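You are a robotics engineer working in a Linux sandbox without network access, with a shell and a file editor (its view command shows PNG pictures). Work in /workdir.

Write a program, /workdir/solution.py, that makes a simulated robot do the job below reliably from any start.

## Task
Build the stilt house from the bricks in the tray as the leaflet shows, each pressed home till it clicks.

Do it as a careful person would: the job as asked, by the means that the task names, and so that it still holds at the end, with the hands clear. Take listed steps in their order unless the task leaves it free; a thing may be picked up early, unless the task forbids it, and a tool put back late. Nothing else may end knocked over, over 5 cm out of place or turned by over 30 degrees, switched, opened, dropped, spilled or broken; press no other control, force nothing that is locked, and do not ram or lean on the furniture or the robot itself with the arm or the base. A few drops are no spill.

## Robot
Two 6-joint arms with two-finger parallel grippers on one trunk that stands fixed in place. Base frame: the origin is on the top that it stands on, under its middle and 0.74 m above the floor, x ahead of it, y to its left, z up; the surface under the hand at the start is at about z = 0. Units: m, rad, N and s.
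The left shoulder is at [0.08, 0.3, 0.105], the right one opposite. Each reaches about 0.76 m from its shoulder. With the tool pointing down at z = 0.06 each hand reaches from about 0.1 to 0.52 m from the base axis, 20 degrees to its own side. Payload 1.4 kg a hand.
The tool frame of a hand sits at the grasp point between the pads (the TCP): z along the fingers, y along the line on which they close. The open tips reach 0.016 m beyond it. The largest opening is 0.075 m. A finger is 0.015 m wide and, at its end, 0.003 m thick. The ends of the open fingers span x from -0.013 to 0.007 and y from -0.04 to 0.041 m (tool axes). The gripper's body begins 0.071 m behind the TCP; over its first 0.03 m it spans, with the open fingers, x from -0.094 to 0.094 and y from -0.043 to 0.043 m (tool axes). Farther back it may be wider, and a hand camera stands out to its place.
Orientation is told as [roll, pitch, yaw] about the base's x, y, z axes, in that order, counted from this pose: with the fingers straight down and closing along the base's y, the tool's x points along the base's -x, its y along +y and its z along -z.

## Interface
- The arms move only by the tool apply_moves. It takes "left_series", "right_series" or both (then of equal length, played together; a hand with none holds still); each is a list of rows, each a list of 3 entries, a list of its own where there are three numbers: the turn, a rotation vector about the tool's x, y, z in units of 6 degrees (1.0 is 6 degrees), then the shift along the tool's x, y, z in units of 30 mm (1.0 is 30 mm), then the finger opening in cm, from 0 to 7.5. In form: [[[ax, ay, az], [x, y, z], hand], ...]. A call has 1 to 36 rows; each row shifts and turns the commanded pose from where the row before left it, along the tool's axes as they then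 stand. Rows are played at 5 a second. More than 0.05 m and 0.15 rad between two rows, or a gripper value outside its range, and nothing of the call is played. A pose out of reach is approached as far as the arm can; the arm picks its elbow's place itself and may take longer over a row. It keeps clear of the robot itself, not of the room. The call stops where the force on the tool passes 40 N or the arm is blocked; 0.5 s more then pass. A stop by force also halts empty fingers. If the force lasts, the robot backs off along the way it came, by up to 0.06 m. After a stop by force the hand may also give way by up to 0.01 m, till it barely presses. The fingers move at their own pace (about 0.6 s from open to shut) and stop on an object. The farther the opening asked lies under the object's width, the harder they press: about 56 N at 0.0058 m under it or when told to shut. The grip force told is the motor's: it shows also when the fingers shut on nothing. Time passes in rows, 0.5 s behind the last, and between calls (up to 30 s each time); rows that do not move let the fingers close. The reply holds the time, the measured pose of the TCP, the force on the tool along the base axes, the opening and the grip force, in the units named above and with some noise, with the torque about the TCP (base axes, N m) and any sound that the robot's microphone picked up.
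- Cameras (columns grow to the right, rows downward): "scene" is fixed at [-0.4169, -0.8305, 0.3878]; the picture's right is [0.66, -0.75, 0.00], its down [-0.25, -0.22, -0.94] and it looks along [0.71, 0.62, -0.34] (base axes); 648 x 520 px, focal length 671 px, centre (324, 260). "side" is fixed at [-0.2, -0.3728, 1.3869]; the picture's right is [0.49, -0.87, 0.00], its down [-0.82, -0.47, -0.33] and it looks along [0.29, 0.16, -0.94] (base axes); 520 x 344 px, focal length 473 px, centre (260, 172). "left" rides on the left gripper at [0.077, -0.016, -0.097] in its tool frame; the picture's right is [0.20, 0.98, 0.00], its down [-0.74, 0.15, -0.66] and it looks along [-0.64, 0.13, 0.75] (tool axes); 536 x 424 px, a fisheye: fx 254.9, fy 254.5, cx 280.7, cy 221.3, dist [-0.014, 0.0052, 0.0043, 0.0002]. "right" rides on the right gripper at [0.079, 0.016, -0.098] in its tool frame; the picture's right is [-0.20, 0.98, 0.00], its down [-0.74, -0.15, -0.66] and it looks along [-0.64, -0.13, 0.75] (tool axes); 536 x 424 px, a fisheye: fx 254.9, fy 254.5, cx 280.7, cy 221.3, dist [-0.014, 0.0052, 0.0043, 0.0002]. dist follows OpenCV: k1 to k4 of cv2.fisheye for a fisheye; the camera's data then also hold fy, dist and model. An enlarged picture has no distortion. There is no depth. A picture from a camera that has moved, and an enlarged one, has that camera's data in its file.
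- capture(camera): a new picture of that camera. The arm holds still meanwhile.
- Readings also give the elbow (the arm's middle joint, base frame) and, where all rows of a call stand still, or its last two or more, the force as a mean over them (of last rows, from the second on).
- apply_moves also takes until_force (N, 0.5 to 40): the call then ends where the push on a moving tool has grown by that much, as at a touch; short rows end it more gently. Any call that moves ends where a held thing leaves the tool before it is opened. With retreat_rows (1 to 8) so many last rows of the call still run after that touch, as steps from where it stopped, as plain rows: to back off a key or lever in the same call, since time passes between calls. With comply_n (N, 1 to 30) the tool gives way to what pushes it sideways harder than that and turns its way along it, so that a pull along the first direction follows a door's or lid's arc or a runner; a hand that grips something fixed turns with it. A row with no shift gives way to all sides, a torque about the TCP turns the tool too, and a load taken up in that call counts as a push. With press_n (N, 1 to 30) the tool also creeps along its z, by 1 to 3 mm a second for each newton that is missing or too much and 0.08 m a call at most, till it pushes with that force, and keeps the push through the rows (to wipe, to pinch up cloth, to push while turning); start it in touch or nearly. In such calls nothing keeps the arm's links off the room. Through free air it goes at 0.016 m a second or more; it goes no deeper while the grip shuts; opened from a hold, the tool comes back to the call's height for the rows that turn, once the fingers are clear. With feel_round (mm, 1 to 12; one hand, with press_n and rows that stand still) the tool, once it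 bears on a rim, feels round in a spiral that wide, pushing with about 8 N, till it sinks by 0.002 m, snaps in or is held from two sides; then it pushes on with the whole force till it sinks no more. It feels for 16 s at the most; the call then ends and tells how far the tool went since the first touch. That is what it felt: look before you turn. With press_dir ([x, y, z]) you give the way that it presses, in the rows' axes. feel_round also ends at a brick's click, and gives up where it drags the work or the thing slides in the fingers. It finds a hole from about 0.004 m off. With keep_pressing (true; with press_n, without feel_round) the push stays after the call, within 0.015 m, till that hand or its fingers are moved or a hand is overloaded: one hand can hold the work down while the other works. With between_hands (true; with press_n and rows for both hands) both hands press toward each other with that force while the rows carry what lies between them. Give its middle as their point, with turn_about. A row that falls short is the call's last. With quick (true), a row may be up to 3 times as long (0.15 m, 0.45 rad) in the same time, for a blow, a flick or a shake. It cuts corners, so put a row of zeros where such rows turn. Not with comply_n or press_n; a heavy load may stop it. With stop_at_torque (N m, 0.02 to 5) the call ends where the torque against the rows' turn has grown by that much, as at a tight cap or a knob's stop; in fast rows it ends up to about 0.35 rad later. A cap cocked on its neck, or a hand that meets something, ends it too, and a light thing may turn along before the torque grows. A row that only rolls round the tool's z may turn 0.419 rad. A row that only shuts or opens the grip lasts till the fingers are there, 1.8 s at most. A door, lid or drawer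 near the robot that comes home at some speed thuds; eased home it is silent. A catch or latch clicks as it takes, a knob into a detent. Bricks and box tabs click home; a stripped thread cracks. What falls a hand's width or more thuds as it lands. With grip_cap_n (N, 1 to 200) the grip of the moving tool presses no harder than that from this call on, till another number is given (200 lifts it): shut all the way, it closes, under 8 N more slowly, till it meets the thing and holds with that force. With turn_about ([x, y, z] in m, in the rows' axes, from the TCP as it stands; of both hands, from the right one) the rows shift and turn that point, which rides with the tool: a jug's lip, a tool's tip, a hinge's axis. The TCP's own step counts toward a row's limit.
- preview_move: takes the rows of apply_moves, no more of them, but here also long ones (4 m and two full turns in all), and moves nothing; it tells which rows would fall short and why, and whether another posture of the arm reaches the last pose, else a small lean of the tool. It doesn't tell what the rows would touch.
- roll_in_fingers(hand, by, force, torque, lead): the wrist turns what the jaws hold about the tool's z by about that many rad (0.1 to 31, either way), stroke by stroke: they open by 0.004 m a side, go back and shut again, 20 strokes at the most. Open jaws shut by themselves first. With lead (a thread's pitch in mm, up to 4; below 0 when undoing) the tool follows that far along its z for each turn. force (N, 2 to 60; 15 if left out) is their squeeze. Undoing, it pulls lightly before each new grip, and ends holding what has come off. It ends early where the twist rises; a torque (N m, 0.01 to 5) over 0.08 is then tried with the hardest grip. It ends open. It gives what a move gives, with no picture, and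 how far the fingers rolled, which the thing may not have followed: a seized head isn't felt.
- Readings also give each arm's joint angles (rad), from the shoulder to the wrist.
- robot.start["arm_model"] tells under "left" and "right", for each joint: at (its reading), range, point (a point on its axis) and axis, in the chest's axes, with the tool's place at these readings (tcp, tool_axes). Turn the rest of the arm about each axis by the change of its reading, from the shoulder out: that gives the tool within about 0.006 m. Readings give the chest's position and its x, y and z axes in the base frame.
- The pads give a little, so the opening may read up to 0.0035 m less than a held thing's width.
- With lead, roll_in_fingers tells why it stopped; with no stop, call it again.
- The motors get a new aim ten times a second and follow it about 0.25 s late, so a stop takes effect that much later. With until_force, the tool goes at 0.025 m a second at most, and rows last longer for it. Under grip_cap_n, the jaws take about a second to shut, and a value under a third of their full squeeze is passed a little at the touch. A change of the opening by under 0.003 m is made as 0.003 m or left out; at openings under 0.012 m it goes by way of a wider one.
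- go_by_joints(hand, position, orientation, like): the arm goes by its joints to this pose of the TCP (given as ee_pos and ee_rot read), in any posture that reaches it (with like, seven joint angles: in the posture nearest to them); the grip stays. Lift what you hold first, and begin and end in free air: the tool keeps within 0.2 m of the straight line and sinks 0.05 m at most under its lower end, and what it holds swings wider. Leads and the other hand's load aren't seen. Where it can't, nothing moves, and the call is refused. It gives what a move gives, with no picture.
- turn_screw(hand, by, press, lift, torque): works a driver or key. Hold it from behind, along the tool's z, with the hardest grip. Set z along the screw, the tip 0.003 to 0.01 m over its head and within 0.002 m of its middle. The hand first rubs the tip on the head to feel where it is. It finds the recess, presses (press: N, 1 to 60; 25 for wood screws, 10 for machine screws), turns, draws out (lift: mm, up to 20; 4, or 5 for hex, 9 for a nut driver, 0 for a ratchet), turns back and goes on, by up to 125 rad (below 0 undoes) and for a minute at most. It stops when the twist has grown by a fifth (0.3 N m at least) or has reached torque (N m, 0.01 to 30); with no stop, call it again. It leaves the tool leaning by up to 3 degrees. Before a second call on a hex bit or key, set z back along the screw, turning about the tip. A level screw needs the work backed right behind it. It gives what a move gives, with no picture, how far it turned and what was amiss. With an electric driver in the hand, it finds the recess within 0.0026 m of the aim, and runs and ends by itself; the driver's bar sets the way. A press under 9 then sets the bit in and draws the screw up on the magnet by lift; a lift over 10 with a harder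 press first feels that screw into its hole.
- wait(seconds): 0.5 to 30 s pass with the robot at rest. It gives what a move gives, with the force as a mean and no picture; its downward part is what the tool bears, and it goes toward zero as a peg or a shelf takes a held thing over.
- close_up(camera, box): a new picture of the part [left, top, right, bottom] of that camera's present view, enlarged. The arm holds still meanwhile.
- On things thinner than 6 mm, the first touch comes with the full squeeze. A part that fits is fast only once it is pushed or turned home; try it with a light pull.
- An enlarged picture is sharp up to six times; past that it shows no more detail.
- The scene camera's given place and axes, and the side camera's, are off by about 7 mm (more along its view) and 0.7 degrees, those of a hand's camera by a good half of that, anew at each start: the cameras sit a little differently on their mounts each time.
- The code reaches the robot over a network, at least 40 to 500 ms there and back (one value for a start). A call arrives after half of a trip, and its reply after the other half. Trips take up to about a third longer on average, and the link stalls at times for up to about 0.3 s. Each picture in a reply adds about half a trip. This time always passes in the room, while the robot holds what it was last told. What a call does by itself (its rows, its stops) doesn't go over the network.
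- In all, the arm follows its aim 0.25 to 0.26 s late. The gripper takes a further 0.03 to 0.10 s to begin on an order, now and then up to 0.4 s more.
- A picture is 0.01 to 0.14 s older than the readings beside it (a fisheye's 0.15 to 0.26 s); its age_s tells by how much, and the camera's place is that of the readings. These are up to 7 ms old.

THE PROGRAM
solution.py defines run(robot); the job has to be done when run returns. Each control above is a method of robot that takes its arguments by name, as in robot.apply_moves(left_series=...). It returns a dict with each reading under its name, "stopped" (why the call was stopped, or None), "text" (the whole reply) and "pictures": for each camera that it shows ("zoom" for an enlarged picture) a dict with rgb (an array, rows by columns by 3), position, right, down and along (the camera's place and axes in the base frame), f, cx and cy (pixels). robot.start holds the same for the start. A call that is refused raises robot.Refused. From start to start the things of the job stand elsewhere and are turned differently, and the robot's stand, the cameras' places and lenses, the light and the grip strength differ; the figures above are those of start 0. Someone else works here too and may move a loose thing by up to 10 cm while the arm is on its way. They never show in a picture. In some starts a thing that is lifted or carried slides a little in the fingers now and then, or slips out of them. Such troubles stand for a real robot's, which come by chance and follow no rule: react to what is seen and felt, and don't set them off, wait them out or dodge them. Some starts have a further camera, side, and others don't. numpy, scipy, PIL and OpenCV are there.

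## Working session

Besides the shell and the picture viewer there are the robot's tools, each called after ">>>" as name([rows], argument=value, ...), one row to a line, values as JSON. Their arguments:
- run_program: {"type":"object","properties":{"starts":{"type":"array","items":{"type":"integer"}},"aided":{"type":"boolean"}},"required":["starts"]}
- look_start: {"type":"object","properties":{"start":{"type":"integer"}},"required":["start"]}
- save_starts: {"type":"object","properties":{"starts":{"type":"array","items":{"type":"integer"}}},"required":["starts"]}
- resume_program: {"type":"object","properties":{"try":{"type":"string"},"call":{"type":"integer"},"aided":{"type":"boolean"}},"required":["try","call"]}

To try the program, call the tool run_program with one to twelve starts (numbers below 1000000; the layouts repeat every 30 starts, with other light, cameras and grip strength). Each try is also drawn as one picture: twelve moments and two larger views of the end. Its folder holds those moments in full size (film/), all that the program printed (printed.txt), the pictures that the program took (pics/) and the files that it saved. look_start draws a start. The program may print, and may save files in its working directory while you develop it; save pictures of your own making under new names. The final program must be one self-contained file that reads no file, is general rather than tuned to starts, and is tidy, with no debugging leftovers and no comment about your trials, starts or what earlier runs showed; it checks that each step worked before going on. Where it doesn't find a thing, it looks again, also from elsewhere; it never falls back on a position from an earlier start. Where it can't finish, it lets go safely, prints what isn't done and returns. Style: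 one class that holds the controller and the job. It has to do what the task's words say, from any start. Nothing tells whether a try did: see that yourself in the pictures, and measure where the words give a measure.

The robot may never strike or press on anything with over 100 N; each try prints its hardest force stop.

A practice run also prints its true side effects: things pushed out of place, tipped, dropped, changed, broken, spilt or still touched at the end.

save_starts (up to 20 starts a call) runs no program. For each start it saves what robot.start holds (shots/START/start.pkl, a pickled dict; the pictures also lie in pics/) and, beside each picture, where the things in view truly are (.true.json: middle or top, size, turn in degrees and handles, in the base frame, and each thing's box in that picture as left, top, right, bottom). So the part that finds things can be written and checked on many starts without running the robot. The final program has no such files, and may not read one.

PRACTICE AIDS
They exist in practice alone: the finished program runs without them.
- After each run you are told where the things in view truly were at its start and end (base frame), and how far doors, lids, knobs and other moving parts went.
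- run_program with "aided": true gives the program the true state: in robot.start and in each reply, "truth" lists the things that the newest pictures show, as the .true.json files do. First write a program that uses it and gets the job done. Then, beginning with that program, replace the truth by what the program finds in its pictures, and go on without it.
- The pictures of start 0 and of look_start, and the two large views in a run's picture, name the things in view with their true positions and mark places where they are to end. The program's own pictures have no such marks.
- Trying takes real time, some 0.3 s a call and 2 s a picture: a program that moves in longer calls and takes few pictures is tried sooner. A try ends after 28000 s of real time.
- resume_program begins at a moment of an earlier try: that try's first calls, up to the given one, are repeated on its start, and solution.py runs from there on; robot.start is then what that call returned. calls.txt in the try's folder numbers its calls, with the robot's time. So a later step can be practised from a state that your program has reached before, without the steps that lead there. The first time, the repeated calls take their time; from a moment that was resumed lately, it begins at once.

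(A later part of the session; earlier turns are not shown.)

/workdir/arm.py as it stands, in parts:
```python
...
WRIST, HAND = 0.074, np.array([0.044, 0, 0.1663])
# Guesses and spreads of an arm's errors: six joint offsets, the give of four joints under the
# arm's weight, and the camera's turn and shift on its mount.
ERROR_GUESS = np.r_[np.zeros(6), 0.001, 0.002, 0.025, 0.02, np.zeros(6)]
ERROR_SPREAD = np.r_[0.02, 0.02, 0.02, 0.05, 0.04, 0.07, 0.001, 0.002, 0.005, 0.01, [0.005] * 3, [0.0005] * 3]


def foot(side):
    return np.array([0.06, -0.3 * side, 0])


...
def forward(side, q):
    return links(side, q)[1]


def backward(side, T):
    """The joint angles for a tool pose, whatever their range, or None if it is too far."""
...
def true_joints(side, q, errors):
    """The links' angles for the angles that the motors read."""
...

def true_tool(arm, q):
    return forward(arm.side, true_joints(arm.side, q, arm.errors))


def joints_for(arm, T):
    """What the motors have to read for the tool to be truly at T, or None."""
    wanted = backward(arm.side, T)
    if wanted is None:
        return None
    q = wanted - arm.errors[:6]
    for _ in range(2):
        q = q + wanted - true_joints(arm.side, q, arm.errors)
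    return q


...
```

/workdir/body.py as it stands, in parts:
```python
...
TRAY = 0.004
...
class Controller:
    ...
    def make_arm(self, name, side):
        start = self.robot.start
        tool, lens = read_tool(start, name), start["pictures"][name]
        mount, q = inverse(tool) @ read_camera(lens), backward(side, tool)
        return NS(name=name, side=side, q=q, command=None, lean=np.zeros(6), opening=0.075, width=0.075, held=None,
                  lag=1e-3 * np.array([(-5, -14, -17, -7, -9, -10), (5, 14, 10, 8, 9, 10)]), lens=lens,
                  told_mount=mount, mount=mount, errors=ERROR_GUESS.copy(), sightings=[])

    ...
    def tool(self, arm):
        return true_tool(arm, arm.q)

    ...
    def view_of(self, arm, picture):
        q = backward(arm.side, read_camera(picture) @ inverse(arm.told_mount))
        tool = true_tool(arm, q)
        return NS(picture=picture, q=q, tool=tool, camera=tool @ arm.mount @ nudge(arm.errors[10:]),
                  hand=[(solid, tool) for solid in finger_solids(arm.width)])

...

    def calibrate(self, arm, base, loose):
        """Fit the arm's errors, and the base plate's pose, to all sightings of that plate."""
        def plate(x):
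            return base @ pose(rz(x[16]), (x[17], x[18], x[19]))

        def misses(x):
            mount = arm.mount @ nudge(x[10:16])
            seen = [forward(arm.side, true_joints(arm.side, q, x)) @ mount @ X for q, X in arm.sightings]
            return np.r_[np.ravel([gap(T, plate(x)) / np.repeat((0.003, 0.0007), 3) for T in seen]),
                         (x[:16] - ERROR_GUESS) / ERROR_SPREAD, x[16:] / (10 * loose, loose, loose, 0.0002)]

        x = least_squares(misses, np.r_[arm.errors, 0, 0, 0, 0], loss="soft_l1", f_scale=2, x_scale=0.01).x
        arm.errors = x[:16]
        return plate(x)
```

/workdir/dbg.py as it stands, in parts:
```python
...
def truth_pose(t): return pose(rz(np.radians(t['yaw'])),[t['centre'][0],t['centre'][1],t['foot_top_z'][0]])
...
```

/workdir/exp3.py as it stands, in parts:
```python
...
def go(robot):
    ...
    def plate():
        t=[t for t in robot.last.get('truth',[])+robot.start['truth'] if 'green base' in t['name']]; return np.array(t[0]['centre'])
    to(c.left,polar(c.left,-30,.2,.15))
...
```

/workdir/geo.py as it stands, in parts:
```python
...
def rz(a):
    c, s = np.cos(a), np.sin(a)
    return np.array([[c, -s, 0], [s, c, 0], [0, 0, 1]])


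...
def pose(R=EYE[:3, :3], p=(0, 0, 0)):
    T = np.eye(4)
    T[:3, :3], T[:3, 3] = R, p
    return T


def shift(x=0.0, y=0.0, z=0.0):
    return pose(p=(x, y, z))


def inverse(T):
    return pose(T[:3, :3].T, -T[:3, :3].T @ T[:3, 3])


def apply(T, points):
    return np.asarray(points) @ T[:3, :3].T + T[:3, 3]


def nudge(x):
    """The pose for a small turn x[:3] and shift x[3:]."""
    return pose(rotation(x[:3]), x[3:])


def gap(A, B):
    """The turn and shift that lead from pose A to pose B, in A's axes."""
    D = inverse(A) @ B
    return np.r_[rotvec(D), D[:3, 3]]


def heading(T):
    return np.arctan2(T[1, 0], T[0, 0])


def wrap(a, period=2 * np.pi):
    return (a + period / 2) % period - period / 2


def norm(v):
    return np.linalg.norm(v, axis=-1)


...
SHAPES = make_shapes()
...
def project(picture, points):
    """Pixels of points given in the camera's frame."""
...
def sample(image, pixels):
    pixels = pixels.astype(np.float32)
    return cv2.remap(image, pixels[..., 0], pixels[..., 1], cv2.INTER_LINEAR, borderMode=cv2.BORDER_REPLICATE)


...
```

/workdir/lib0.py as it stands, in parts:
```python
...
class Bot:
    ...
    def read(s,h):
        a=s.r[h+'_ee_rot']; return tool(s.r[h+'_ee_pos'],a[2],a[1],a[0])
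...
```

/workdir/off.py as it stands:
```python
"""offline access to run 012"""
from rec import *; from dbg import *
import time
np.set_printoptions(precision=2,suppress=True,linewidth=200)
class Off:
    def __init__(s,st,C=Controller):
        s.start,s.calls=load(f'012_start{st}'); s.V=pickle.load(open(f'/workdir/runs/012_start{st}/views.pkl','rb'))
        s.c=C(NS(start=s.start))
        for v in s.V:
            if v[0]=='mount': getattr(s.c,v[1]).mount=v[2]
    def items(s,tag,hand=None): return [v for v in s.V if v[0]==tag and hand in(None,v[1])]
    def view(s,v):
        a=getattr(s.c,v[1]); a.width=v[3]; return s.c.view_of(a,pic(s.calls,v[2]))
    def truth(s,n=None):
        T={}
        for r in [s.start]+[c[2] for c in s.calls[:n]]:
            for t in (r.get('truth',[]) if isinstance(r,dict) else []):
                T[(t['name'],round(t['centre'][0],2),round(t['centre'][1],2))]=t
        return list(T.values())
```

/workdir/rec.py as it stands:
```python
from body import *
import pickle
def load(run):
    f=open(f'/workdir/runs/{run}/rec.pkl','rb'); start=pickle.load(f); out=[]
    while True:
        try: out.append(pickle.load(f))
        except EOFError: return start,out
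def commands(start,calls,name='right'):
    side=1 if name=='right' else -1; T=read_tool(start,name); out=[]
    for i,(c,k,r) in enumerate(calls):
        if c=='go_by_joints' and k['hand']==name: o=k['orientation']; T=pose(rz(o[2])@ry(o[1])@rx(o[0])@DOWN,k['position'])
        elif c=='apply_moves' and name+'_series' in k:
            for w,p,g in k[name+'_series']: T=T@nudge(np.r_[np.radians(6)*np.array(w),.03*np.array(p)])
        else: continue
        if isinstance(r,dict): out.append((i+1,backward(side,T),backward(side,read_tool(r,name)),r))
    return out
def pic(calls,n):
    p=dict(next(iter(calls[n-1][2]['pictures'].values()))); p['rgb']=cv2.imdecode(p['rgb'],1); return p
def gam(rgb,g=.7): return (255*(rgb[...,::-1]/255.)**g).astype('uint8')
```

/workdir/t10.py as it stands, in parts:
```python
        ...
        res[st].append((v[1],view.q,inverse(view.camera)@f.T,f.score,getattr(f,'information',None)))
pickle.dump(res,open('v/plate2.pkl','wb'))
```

```bash
cd /workdir && cat > t11.py <<'E'
from off import *
res=pickle.load(open('v/plate2.pkl','rb'))
for st in res:
    o=Off(st); tr=truth_pose([t for t in o.truth() if 'green base' in t['name']][-1]); 
    for a in o.c.arms:
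        S=[(q,X,I) for h,q,X,s,I in res[st] if h==a.name and s>.34]
        base0=true_tool(a,S[0][0])@a.mount@S[0][1]
        base0=pose(rz(heading(tr)+np.round(wrap(heading(base0)-heading(tr))/(np.pi/2))*np.pi/2),tr[:3,3])
        S2=[]
        for q,X,I in S:
            k=np.round(wrap(heading(true_tool(a,q)@a.mount@X)-heading(base0))/(np.pi/2)); S2.append((q,X@pose(rz(-k*np.pi/2))))
        for tilt in(1e-5,.01):
            def misses(x):
                mount=a.mount@nudge(x[10:16]); P=base0@nudge(np.r_[0,0,x[16:19],0]); stand=shift(*foot(a.side))@nudge(np.r_[x[19:21],0,0,0,x[21]])@shift(*-foot(a.side))
                seen=[stand@forward(a.side,true_joints(a.side,q,x))@mount@X for q,X in S2]
                return np.r_[np.ravel([gap(T,P)/np.repeat((.003,.0007),3) for T in seen]),(x[:16]-ERROR_GUESS)/ERROR_SPREAD,x[16:]/(.3,.03,.03,tilt,tilt,max(tilt/3,.0002))]
            r=least_squares(misses,np.r_[ERROR_GUESS,np.zeros(6)],loss='soft_l1',f_scale=2,x_scale=.01); x=r.x
            R=r.fun[:6*len(S)].reshape(-1,6)*np.repeat((3,.7),3)
            print(st,a.name,len(S),'cost %.1f'%r.cost,'rms',np.sqrt((R**2).mean(0)).round(1),'off',(x[:6]*1e3).round(),'flex',(x[6:10]*1e3).round(1),'plate',(x[16:19]*1e3).round(1),'stand',(x[19:]*1e3).round(1))
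E
python3 t11.py
```

```text
33 right 6 cost 33.7 rms [4.9 4.9 2.9 0.9 0.5 1.3] off [  0.  -7. -13. -53. -61. -33.] flex [ 0.8  0.5 11.5 20. ] plate [  1.   10.9 -10.6] stand [-0. -0.  0.]
33 right 6 cost 14.0 rms [1.3 1.9 1.9 0.6 0.4 0.2] off [ -0.  -7.  -8. -58. -71. -41.] flex [ 1.3  0.7 11.8 20.7] plate [ 7.4 13.1 -8.6] stand [-12.7  -7.3   2. ]
33 left 2 cost 7.2 rms [1.5 5.4 2.4 1.2 0.3 0.1] off [ -2. -11.  -7.  29.  39. -19.] flex [ 1.3  1.5 23.9 20.6] plate [-38.6  -4.    7.9] stand [ 0. -0.  0.]
33 left 2 cost 5.1 rms [1.2 3.6 1.1 0.8 0.2 0. ] off [-3. -6. -1. 27. 24. -2.] flex [ 1.2  1.9 24.4 20.5] plate [-24.1  -6.5  10.1] stand [  7.  -19.    0.5]
44 right 8 cost 25.1 rms [4.1 4.6 2.9 0.4 0.6 0.5] off [  0.  -5. -10.  20.  19. -27.] flex [ 0.   1.  22.2 20.3] plate [-20.1  -3.1  -2.6] stand [-0. -0.  0.]
44 right 8 cost 21.5 rms [3.5 3.6 2.5 0.5 0.6 0.6] off [  0.   2. -11.  19.  16. -30.] flex [ 0.1  1.1 21.8 20.2] plate [-17.4  -3.2  -1.5] stand [-2.  -8.  -0.2]
44 left 3 cost 11.1 rms [1.9 2.5 4.4 1.4 0.2 0.4] off [ -2. -19.  -2.  14. -20. -23.] flex [ 2.4  1.6 23.4 20.9] plate [-22.7  -7.    2. ] stand [ 0. -0. -0.]
44 left 3 cost 6.6 rms [1.3 1.1 3.  0.7 0.1 0.3] off [ -3.  -8.   2.  14. -32. -21.] flex [ 1.8  1.9 24.4 20.5] plate [-21.4 -11.3   3.6] stand [  2.1 -20.5  -0.8]
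49 right 7 cost 35.8 rms [8.3 9.2 2.1 0.2 0.5 0.8] off [ -0. -18.   2.  47. -21.  -0.] flex [ 1.1  2.1 25.5 21.7] plate [  0.7 -12.8   6.9] stand [-0. -0.  0.]
49 right 7 cost 9.9 rms [1.  2.5 2.1 0.3 0.5 0.3] off [ -0.  10.   1.  41. -25.  -6.] flex [ 0.7  2.1 24.8 20.6] plate [  6.1 -12.6   8.1] stand [ -4.5 -22.9  -0.1]
49 left 3 cost 34.3 rms [4.3 4.4 3.3 2.7 1.8 1.2] off [ -3. -18.   9.  54. -22.  72.] flex [ 2.5  1.1 13.8 21.6] plate [ 10.5 -12.7  -4.9] stand [ 0. -0. -0.]
49 left 3 cost 22.5 rms [3.1 2.6 1.  1.1 2.3 0.6] off [ -5.  -9.   7.  55. -46.  65.] flex [ 1.7  2.2 23.2 20.6] plate [  3.4 -21.9  -3.5] stand [  5.9 -27.7  -1.4]
54 right 6 cost 27.8 rms [4.6 4.3 3.4 0.4 0.8 1. ] off [ -0.  -1. -13.  -6. -31. -24.] flex [ 1.   0.4 13.7 20.5] plate [-5.   3.8  0.5] stand [-0. -0.  0.]
54 right 6 cost 16.3 rms [2.1 3.  2.5 0.5 0.8 0.5] off [ -1.  -0.  -8. -13. -39. -30.] flex [ 0.9  1.  14.8 20.9] plate [0.4 4.  2.9] stand [-8.8 -6.9  1.5]
54 left 2 cost 10.2 rms [1.3 4.9 3.5 1.6 0.8 0.1] off [ -0. -13.  -8. -13.  23.  35.] flex [ 1.7  1.2 21.5 20.2] plate [-25.8   0.3  -1.1] stand [ 0. -0.  0.]
54 left 2 cost 6.4 rms [0.7 2.8 1.5 0.8 0.5 0. ] off [ -1.  -6.  -1. -16.   3.  51.] flex [ 1.3  1.7 22.9 20.1] plate [-12.7  -4.9   0.1] stand [  8.2 -26.4   0.1]
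59 right 7 cost 31.8 rms [3.3 5.2 3.5 1.  0.5 1. ] off [  0. -11.  -2.   9.  25.  73.] flex [ 0.3  1.6 20.1 20.7] plate [-1.5 -2.1  0.7] stand [-0. -0.  0.]
59 right 7 cost 21.2 rms [1.7 2.8 2.9 1.  0.6 0.4] off [-0.  4. -1.  6. 18. 68.] flex [-0.1  1.5 18.  21. ] plate [ 2.5 -0.8  2.7] stand [ -3.8 -15.9   0.5]
59 left 2 cost 56.3 rms [17.1  4.7 17.5  0.6  2.   2.8] off [  6.  19. -40.  39.  21.   5.] flex [ 1.7  0.3  4.7 19.8] plate [ 82.4   6.2 -26.4] stand [ 0. -0.  0.]
59 left 2 cost 52.4 rms [15.   5.6 15.7  0.5  1.5  2.7] off [  5.  25. -26.   3.   8.   6.] flex [ 1.7  0.7 10.  19.8] plate [ 82.7  -1.5 -31.2] stand [20.2  1.  10.2]
42 right 7 cost 29.2 rms [3.8 6.5 2.8 0.8 0.6 0.4] off [-0. -7. -8.  6. -5. 14.] flex [-0.2  1.3 21.9 19.3] plate [-3.8  0.6  0.3] stand [-0. -0.  0.]
42 right 7 cost 18.5 rms [2.8 3.  2.6 0.7 0.4 0.4] off [ -0.  14.  -3.  -4. -10.  11.] flex [-0.5  1.3 20.7 18.9] plate [-2.6  1.6  1.4] stand [  0.8 -18.8   1.6]
42 left 3 cost 67.4 rms [ 1.4 10.5  7.2  6.2  2.8  1.4] off [ -3.  -7. -10.  57. -18.  66.] flex [ 2.7  1.2 16.3 20.5] plate [-7.2 -7.   9.2] stand [ 0. -0.  0.]
42 left 3 cost 64.7 rms [0.4 9.7 5.9 6.5 2.  2.2] off [ -5.   0.   0.  47. -33.  57.] flex [ 2.   1.9 19.2 20.4] plate [-15.7  -8.6  16.1] stand [  3.9 -16.3   2.2]
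```

```bash
cd /workdir && python3 - <<'E'
import re
s=open('arm.py').read()
s=s.replace('''# Guesses and spreads of an arm's errors: six joint offsets, the give of four joints under the
# arm's weight, and the camera's turn and shift on its mount.
ERROR_GUESS = np.r_[np.zeros(6), 0.001, 0.002, 0.025, 0.02, np.zeros(6)]
ERROR_SPREAD = np.r_[0.02, 0.02, 0.02, 0.05, 0.04, 0.07, 0.001, 0.002, 0.005, 0.01, [0.005] * 3, [0.0005] * 3]
''','''# Guesses and spreads of an arm's errors: six joint offsets, the give of four joints under the
# arm's weight, the camera's turn and shift on its mount, and the turn and shift of the arm's foot.
ERROR_GUESS = np.r_[np.zeros(6), 0.001, 0.002, 0.022, 0.02, np.zeros(6), 0, -0.012, np.zeros(4)]
ERROR_SPREAD = np.r_[0.02, 0.02, 0.02, 0.05, 0.04, 0.07, 0.001, 0.002, 0.005, 0.01, [0.005] * 3, [0.0005] * 3,
                     0.01, 0.01, 0.001, 0.01, 0.01, 0.003]
''')
s=s.replace('''def true_tool(arm, q):
    return forward(arm.side, true_joints(arm.side, q, arm.errors))
''','''def stand(side, errors):
    return shift(*foot(side)) @ nudge(errors[16:22]) @ shift(*-foot(side))


def true_tool(side, q, errors):
    return stand(side, errors) @ forward(side, true_joints(side, q, errors))
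''')
s=s.replace("wanted = backward(arm.side, T)","wanted = backward(arm.side, inverse(arm.stand) @ T)")
open('arm.py','w').write(s)
s=open('body.py').read()
s=s.replace("true_tool(arm, arm.q)","true_tool(arm.side, arm.q, arm.errors)").replace("true_tool(arm, q)","true_tool(arm.side, q, arm.errors)").replace("arm.errors[10:]","arm.errors[10:16]")
s=s.replace("errors=ERROR_GUESS.copy(),","errors=ERROR_GUESS, stand=stand(side, ERROR_GUESS),")
i=s.index("    def calibrate")
s=s[:i]+'''    def calibrate(self, arm, base, loose):
        """Fit the arm's errors, and the base plate's pose, to all sightings of that plate."""
        def plate(x):
            return base @ pose(rz(x[22]), (x[23], x[24], 0))

        def misses(x):
            mount, out = arm.mount @ nudge(x[10:16]), []
            for q, X in arm.sightings:
                miss = gap(plate(x), true_tool(arm.side, q, x) @ mount @ X)
                miss = miss / np.repeat((0.012, 0.003), 3) / norm(X[:3, 3])
                out.append(miss / (1 + (miss / 3) ** 2) ** 0.35)
            return np.r_[np.ravel(out), (x[:22] - ERROR_GUESS) / ERROR_SPREAD, x[22:] / (5 * loose, loose, loose)]

        x = least_squares(misses, np.r_[arm.errors, 0, 0, 0], x_scale=0.01, ftol=1e-4).x
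        arm.errors, arm.stand = x[:22], stand(arm.side, x)
        return plate(x)
'''
open('body.py','w').write(s)
E
cat >> off.py <<'E'
def calibrated(st,C=Controller):
    res=pickle.load(open('/workdir/v/plate2.pkl','rb')); o=Off(st,C); base=None
    for a in o.c.arms:
        for h,q,X,s,I in res[st]:
            if h!=a.name or s<.34 or (a.side<0 and st in(59,42) and abs(s-{59:.42,42:.65}[st])<.01): continue
            T=true_tool(a.side,q,a.errors)@a.mount@X
            if base is None: base=pose(rz(heading(T)),(*T[:2,3],TRAY))
            k=np.round(wrap(heading(T)-heading(base))/(np.pi/2)); a.sightings.append((q,X@pose(rz(-k*np.pi/2))))
        base=o.c.calibrate(a,base,.05 if a.side>0 else 1e-4)
    o.c.base=base; return o
E
cat > t12.py <<'E'
from off import *
ims=[]
for st in (33,44,49,54,59,42):
    t=time.process_time(); o=calibrated(st); tr=truth_pose([t for t in o.truth() if 'green base' in t['name']][-1]); print(st,(o.c.base[:3,3]-tr[:3,3])*1e3,time.process_time()-t, o.c.left.errors[16:]*1e3)
    S=700; xs=.85-np.arange(int(.9*S))/S; ys=.35-np.arange(int(1.15*S))/S
    P=np.stack(np.broadcast_arrays(xs[:,None],ys[None],.006),-1); acc=[]; 
    for v in o.items('survey'):
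        view=o.view(v); p=view.picture; L=apply(inverse(view.camera),P); px=project(p,L)
        ok=(px>2).all(-1)&(px<(533,421)).all(-1)&(norm(px-(p['cx'],p['cy']))<258)
        tool=apply(inverse(view.tool),P.reshape(-1,3))
        m=np.zeros((424,536),np.uint8)
        for s,T in view.hand: cv2.fillConvexPoly(m,cv2.convexHull(project(p,apply(inverse(view.camera)@T,s.corners)).astype(np.int32)),1)
        m=cv2.dilate(m,np.ones((9,9))); ok&=sample(m,px)==0
        w=ok*(view.camera[2,3]/norm(L))**6
        acc.append((sample(p['rgb'],px),w))
    W=np.array([w for _,w in acc]); im=np.take_along_axis(np.array([i for i,_ in acc]),W.argmax(0)[None,...,None],0)[0]*(W.max(0)>.002)[...,None]
    im=gam(im,.8).copy()
    for t in o.truth(): cv2.circle(im,(int((.35-t['centre'][1])*S),int((.85-t['centre'][0])*S)),2,(255,0,255),-1)
    ims.append(im)
cv2.imwrite('v/a.png',np.vstack([np.hstack(ims[i:i+2]) for i in(0,2,4)]))
E
python3 t12.py
```

```text
33 [10.62  9.36  0.  ] 0.23995962699999995 [  3.1  -17.82   0.06  10.39   4.68   0.44]
44 [-1.81 -2.8   0.  ] 0.27820345300000016 [  0.4  -17.48   0.02   6.01  -0.21  -0.05]
49 [-14.5    2.53   0.  ] 0.3341457700000001 [  0.51 -22.11   0.03   0.5   11.56  -0.36]
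54 [0.62 4.45 0.  ] 0.27425986499999944 [  4.27 -21.74   0.02  -1.39   3.5   -0.06]
59 [-3.35  0.69  0.  ] 0.2650975280000001 [ -0.97 -11.35  -0.01   3.19   1.47   0.42]
42 [-1.68  1.48  0.  ] 0.29630731600000004 [  1.48 -20.13   0.05  10.72   3.84  -0.06]
```

View /workdir/v/a.png

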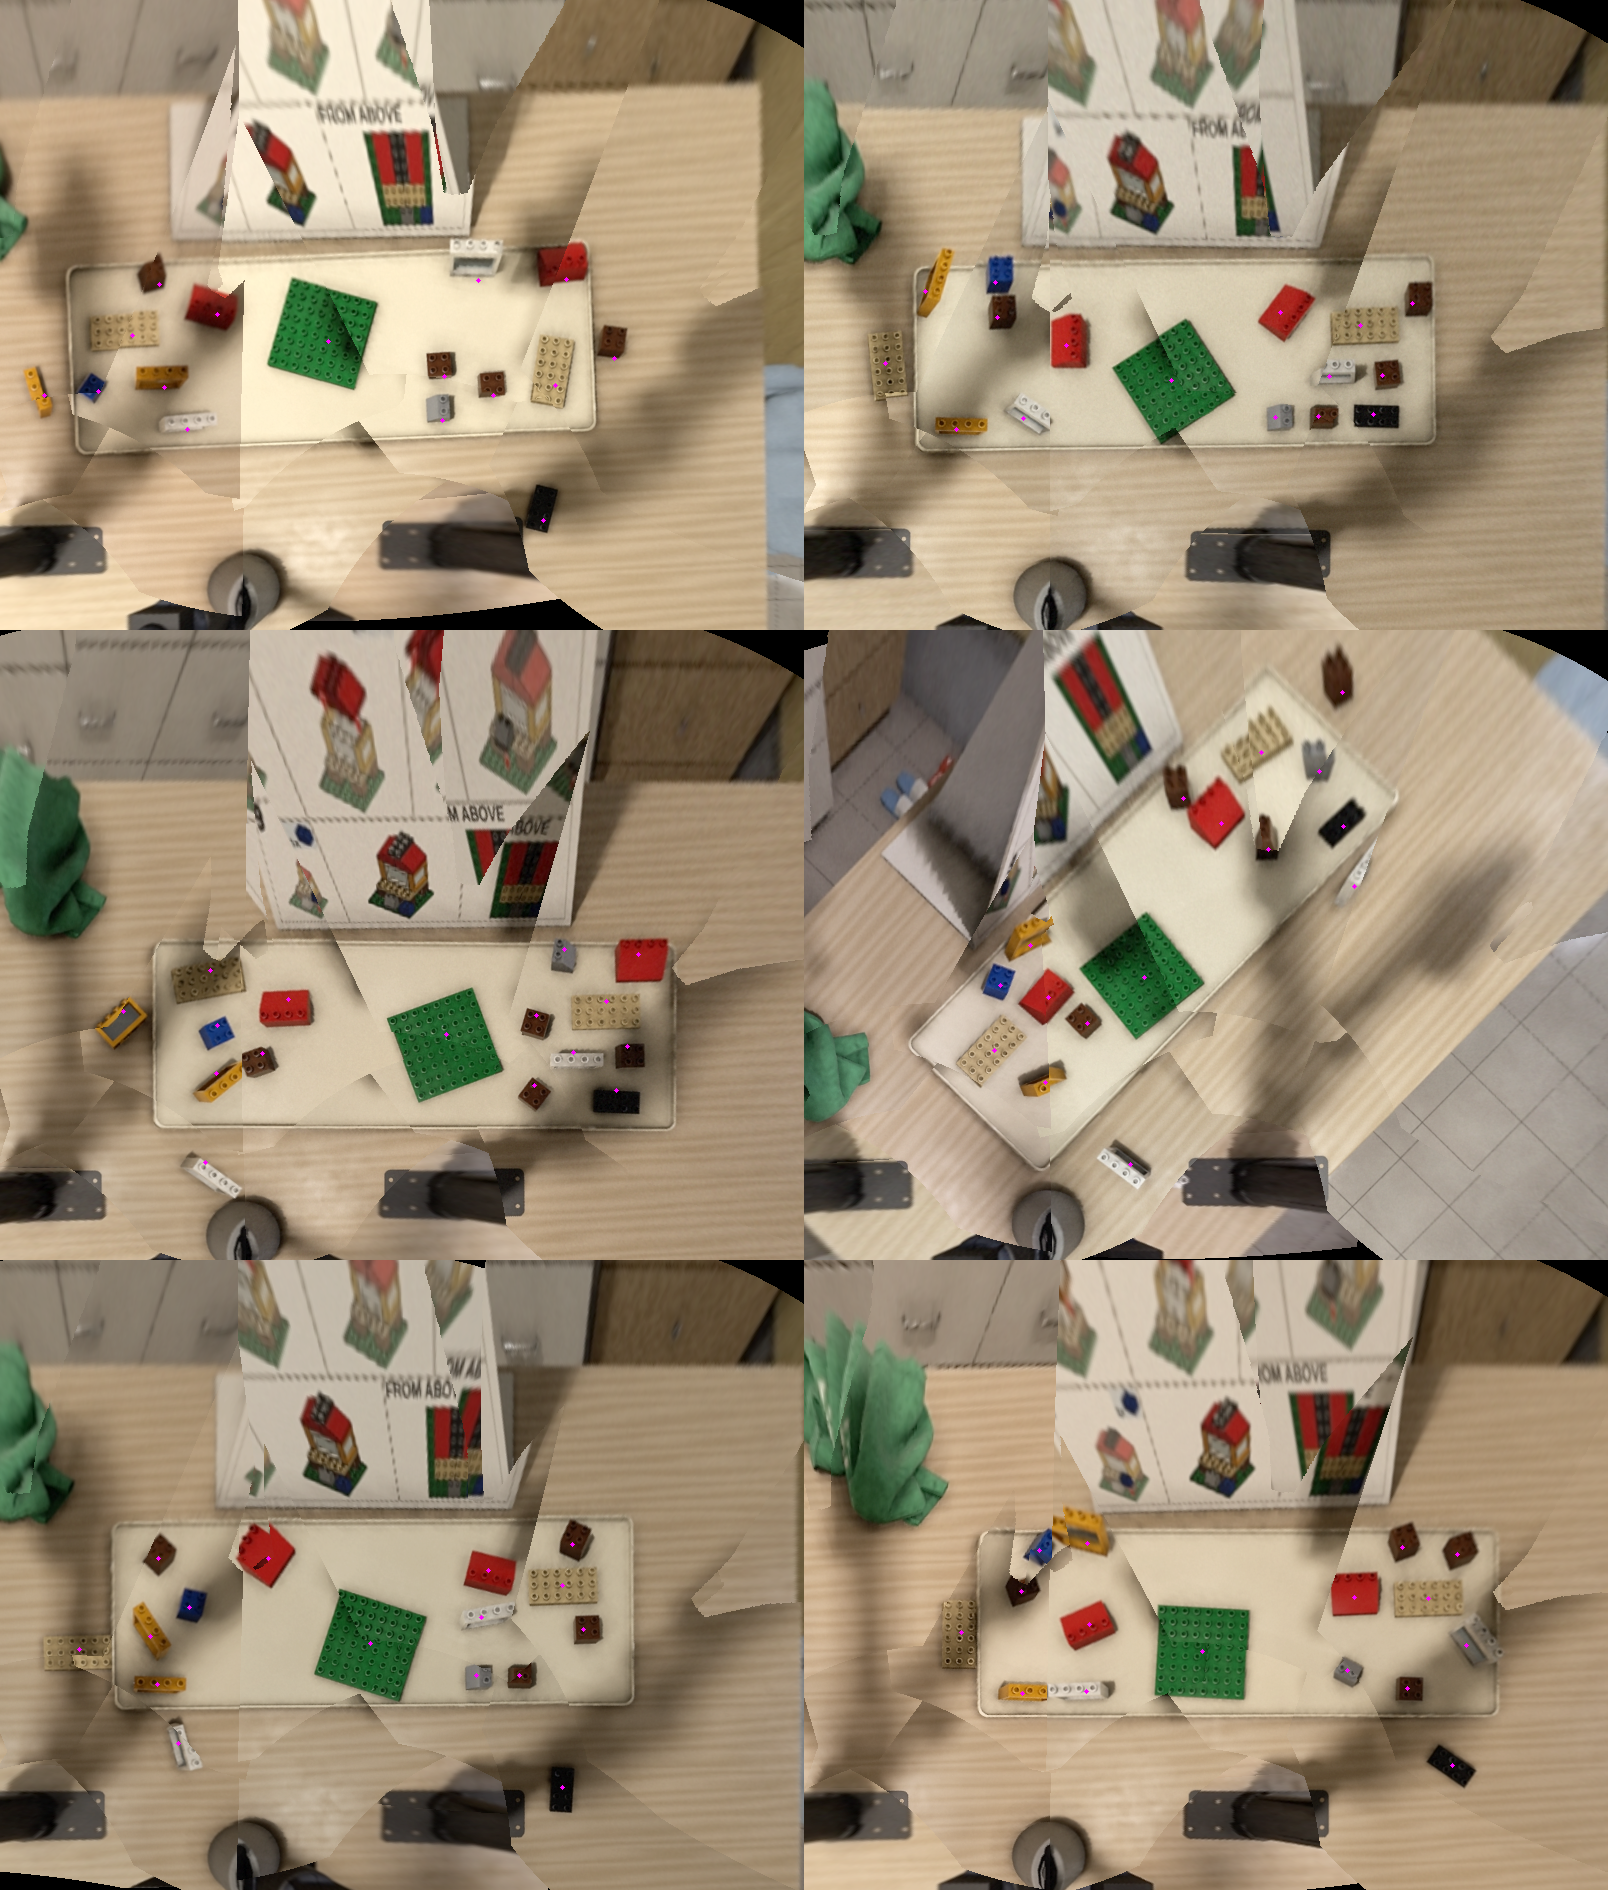

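```bash
cd /workdir && cat >> geo.py <<'E'


def tones_of(rgb):
    """Lightness, redness and yellowness, on a log scale."""
    r, g, b = np.moveaxis(np.log(rgb + 20.0), -1, 0)
    return np.stack([np.log(rgb.mean(-1) + 20), 1.2 * (r - g), 0.7 * (r + g) - 1.4 * b], -1).astype(np.float32)


def cover(view, solids):
    """The pixels of a view that these (shape, pose) fill."""
    mask = np.zeros(view.picture["rgb"].shape[:2], np.uint8)
    for shape, T in solids:
        corners = apply(inverse(view.camera) @ T, shape.corners)
        if (corners[:, 2] > 0).all():
            pixels = np.clip(project(view.picture, corners), -5000, 5000)
            cv2.fillConvexPoly(mask, cv2.convexHull(pixels.round().astype(np.int32)), 1)
    return mask
E
cat > t13.py <<'E'
from off import *
S={}
for st in (33,44,49,54,59,42):
    o=calibrated(st); tr=truth_pose([t for t in o.truth() if 'green base' in t['name']][-1])
    fix=o.c.base@pose(rz(np.round(wrap(heading(tr)-heading(o.c.base))/(np.pi/2))*np.pi/2))@inverse(tr)
    for v in o.items('survey'):
        view=o.view(v); p=view.picture; tones=tones_of(p['rgb']); hand=cover(view,view.hand)
        top=tones[:230,100:440][hand[:230,100:440]==0]; wb=np.median(top,0)
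        for t in o.truth():
            k=t['name'].split()[0]; T=fix@truth_pose(t)
            if t['tilt']>5 or norm((T[:3,3]-view.camera[:3,3])[:2])>.3: continue
            m=cv2.erode(cover(view,[(SHAPES[k],T)]),np.ones((5,5)))
            if m.sum()<100 or (m&hand).sum()>0: continue
            c=project(p,apply(inverse(view.camera),T[:3,3]))
            if norm(c-(280,221))>235 or c[1]<15: continue
            ring=cv2.dilate(m,np.ones((31,31)))-cv2.dilate(m,np.ones((15,15)))
            x=np.median(tones[m>0],0); S.setdefault(k,[]).append(np.r_[x,x-wb,x-np.median(tones[ring>0],0)])
        S.setdefault('wb',[]).append(np.r_[wb,wb,wb])
for k,x in S.items():
    x=np.array(x); print('%7s'%k,len(x),'raw',x[:,:3].mean(0),x[:,:3].std(0),'wb',x[:,3:6].mean(0),x[:,3:6].std(0),'ring',x[:,6:].mean(0),x[:,6:].std(0))
E
python3 t13.py
```

```text
  brown 52 raw [3.76 0.5  0.71] [0.22 0.1  0.17] wb [-1.3   0.36  0.34] [0.23 0.08 0.16] ring [-1.29  0.38  0.37] [0.11 0.11 0.22]
  beige 37 raw [4.79 0.21 0.64] [0.32 0.02 0.05] wb [-0.29  0.06  0.26] [0.31 0.04 0.06] ring [-0.29  0.07  0.28] [0.15 0.03 0.05]
  black 9 raw [3.27 0.05 0.07] [0.07 0.01 0.04] wb [-1.71 -0.11 -0.33] [0.09 0.02 0.04] ring [-1.5  -0.1  -0.33] [0.19 0.04 0.08]
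     wb 66 raw [5.08 0.15 0.36] [0.12 0.04 0.06] wb [5.08 0.15 0.36] [0.12 0.04 0.06] ring [5.08 0.15 0.36] [0.12 0.04 0.06]
  green 18 raw [ 3.94 -0.93  0.34] [0.32 0.22 0.04] wb [-1.21 -1.04 -0.  ] [0.3  0.21 0.04] ring [-1.28 -1.02  0.04] [0.22 0.22 0.04]
   grey 14 raw [4.5  0.06 0.12] [0.3  0.02 0.04] wb [-0.55 -0.08 -0.25] [0.32 0.03 0.06] ring [-0.51 -0.06 -0.21] [0.1  0.01 0.02]
  white 27 raw [5.03 0.07 0.18] [0.23 0.02 0.04] wb [-0.04 -0.07 -0.18] [0.19 0.03 0.05] ring [-0.08 -0.05 -0.15] [0.17 0.03 0.05]
 yellow 31 raw [4.63 0.47 1.72] [0.17 0.03 0.16] wb [-0.51  0.33  1.35] [0.15 0.03 0.15] ring [-0.55  0.35  1.39] [0.12 0.03 0.15]
    red 23 raw [4.33 1.6  1.13] [0.17 0.16 0.09] wb [-0.77  1.46  0.77] [0.19 0.16 0.1 ] ring [-0.84  1.47  0.8 ] [0.12 0.17 0.14]
   blue 15 raw [ 4.14 -0.43 -1.12] [0.19 0.1  0.11] wb [-0.96 -0.58 -1.49] [0.19 0.1  0.12] ring [-1.02 -0.55 -1.43] [0.08 0.1  0.11]
```

```bash
cd /workdir && cat > t14.py <<'E'
from off import *
o=calibrated(44)
# rim and leaflet cross-sections: reproject on vertical planes / plane sweep
views=[o.view(v) for v in o.items('tile','right')+o.items('survey')+o.items('leaflet')]
def warp(view,P):
    p=view.picture; L=apply(inverse(view.camera),P); px=project(p,L); h,w=p['rgb'].shape[:2]
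    ok=(px>2).all(-1)&(px<(w-3,h-3)).all(-1)&(L[...,2]>0.02)&(sample(cv2.dilate(cover(view,view.hand),np.ones((15,15))),px)==0)
    if 'dist' in p: ok&=norm(px-(p['cx'],p['cy']))<255
    return sample(p['rgb'],px).astype(np.float32).mean(2),ok
fish=[v for v in views if 'dist' in v.picture]
best=[]
for lean in range(14,44,2):
  for x0 in np.arange(.485,.52,.003):
    s=np.linspace(.01,.25,120); ys=np.linspace(.02,-.36,190)
    P=np.stack(np.broadcast_arrays((x0+s*np.sin(np.radians(lean)))[:,None],ys[None],(s*np.cos(np.radians(lean)))[:,None]),-1)
    W=[warp(v,P) for v in (fish[1],fish[3],fish[4],fish[-1],fish[-2])]
    W=[((a-cv2.GaussianBlur(a,(0,0),4))*cv2.erode(k.astype(np.uint8),np.ones((9,9)))) for a,k in W]
    best.append((sum((a*b).sum() for i,a in enumerate(W) for b in W[:i])/sum((a*a).sum() for a in W),lean,x0))
best.sort(reverse=True); print(np.array(best[:4])*[1,1,1000]); _,lean,x0=best[0]
s=np.linspace(.36,-.03,390); ys=np.linspace(.1,-.45,550)
P=np.stack(np.broadcast_arrays((x0+s*np.sin(np.radians(lean)))[:,None],ys[None],(s*np.cos(np.radians(lean)))[:,None]),-1)
top=np.hstack([cv2.cvtColor(warp(v,P)[0].astype(np.uint8),8) for v in fish[-2:]])
t=[gam(views[i].picture['rgb']) for i in(2,8)]
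cv2.imwrite('v/a.png',np.vstack([top,np.pad(np.hstack(t),((0,0),(0,1100-2*t[0].shape[1]),(0,0)))]))
E
python3 t14.py
```

```text
[[  0.67  28.   491.  ]
 [  0.67  28.   488.  ]
 [  0.67  30.   485.  ]
 [  0.66  28.   494.  ]]
```

View /workdir/v/a.png

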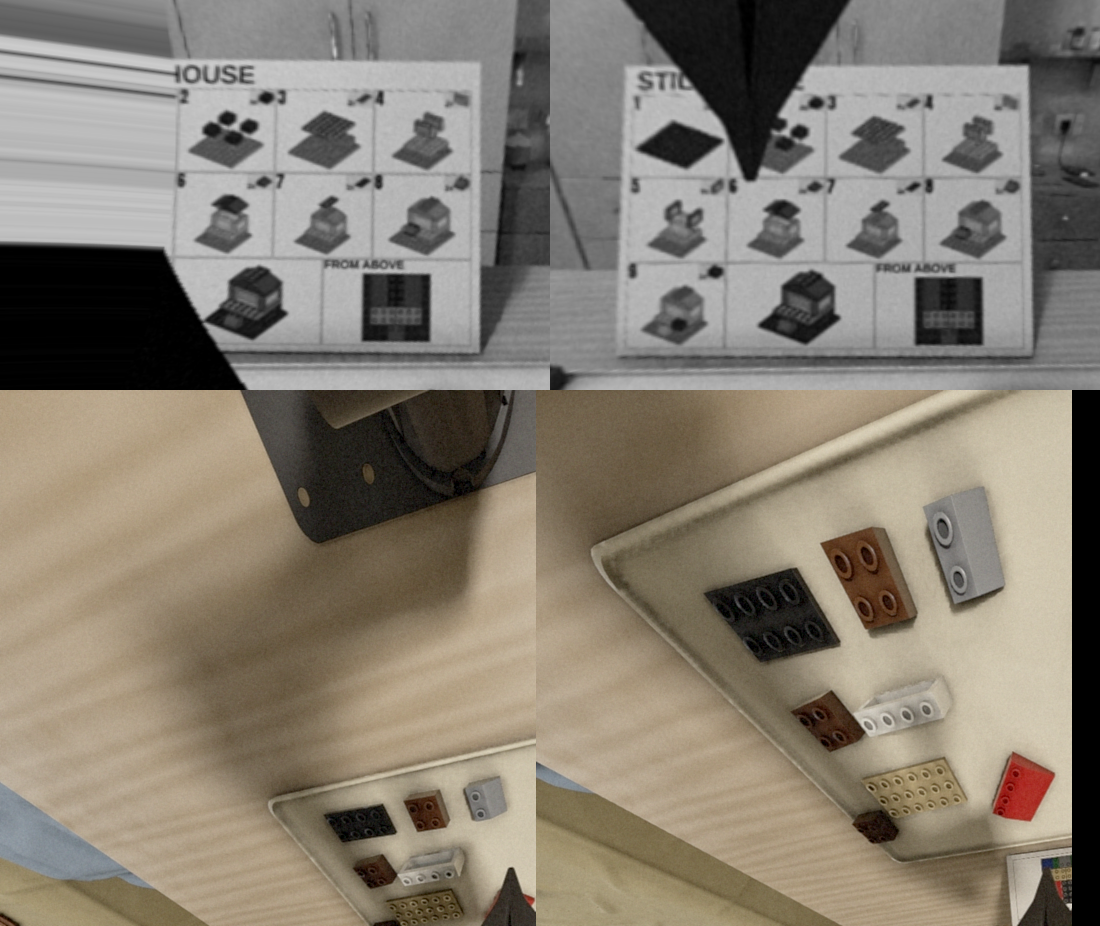

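```bash
cd /workdir && cat > t15.py <<'E'
from off import *
CELL=.002
GRID=np.stack(np.meshgrid(np.arange(-.1,.9,CELL),np.arange(-.86,.56,CELL)),-1)
def plan_of(view,z):
    p=view.picture; points=apply(inverse(view.camera),np.dstack([GRID,np.full(GRID.shape[:2],z)])); pixels=project(p,points)
    free=1-cover(view,view.hand); free[[0,-1]]=free[:,[0,-1]]=0
    valid=(sample(cv2.erode(free,np.ones((9,9))),pixels)>0)&(norm(pixels-(p['cx'],p['cy']))<.98*p['f'])
    steep=view.camera[2,3]/norm(points)
    return sample(tones_of(cv2.GaussianBlur(p['rgb'],(0,0),.7)),pixels),valid*(steep>.35)*steep**2
def ridge_map(views,z):
    tot=0;W=0
    for v in views:
        t,w=plan_of(v,z); g=cv2.GaussianBlur(t[...,0],(0,0),.8)
        w=(w*cv2.erode((w>0).astype(np.uint8),np.ones((7,7)))).astype(np.float32)
        r=np.clip(g-cv2.morphologyEx(g,cv2.MORPH_OPEN,np.ones((6,6))),0,.15)
        tot=tot+r*w; W=W+w
    return tot/(W+.05)
if __name__=='__main__':
  ims=[]
  for st in (33,44,49,54):
    o=calibrated(st); views=[o.view(v) for v in o.items('survey')]; t=time.process_time()
    m=ridge_map(views,.01); print(time.process_time()-t); ims.append(np.clip(m.T[::-1,::-1]*2500,0,255).astype('uint8'))
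    if st in(44,49):
      for z in(.004,.007,.01,.013,.016,.02):
        m=ridge_map(views[:6],z); y=int((-.3+.86)/CELL); x0=int((o.c.base[0,3]+.1)/CELL); a=m[y-15:y+15,x0-80:x0+10].mean(0); b=m[:y,x0+10:x0+30].mean(1)
        print(z,'near %.3f side %.3f'%(a.max(),b.max()))
  cv2.imwrite('v/a.png',np.vstack([np.hstack(ims[:2]),np.hstack(ims[2:])]))
E
python3 t15.py
```

```text
0.5166682730000001
0.4874677519999999
0.004 near 0.124 side 0.077
0.007 near 0.128 side 0.070
0.01 near 0.133 side 0.069
0.013 near 0.137 side 0.073
0.016 near 0.120 side 0.073
0.02 near 0.118 side 0.072
0.44898723300000043
0.004 near 0.122 side 0.116
0.007 near 0.125 side 0.121
0.01 near 0.122 side 0.121
0.013 near 0.121 side 0.115
0.016 near 0.119 side 0.113
0.02 near 0.112 side 0.109
0.4895627029999998
```

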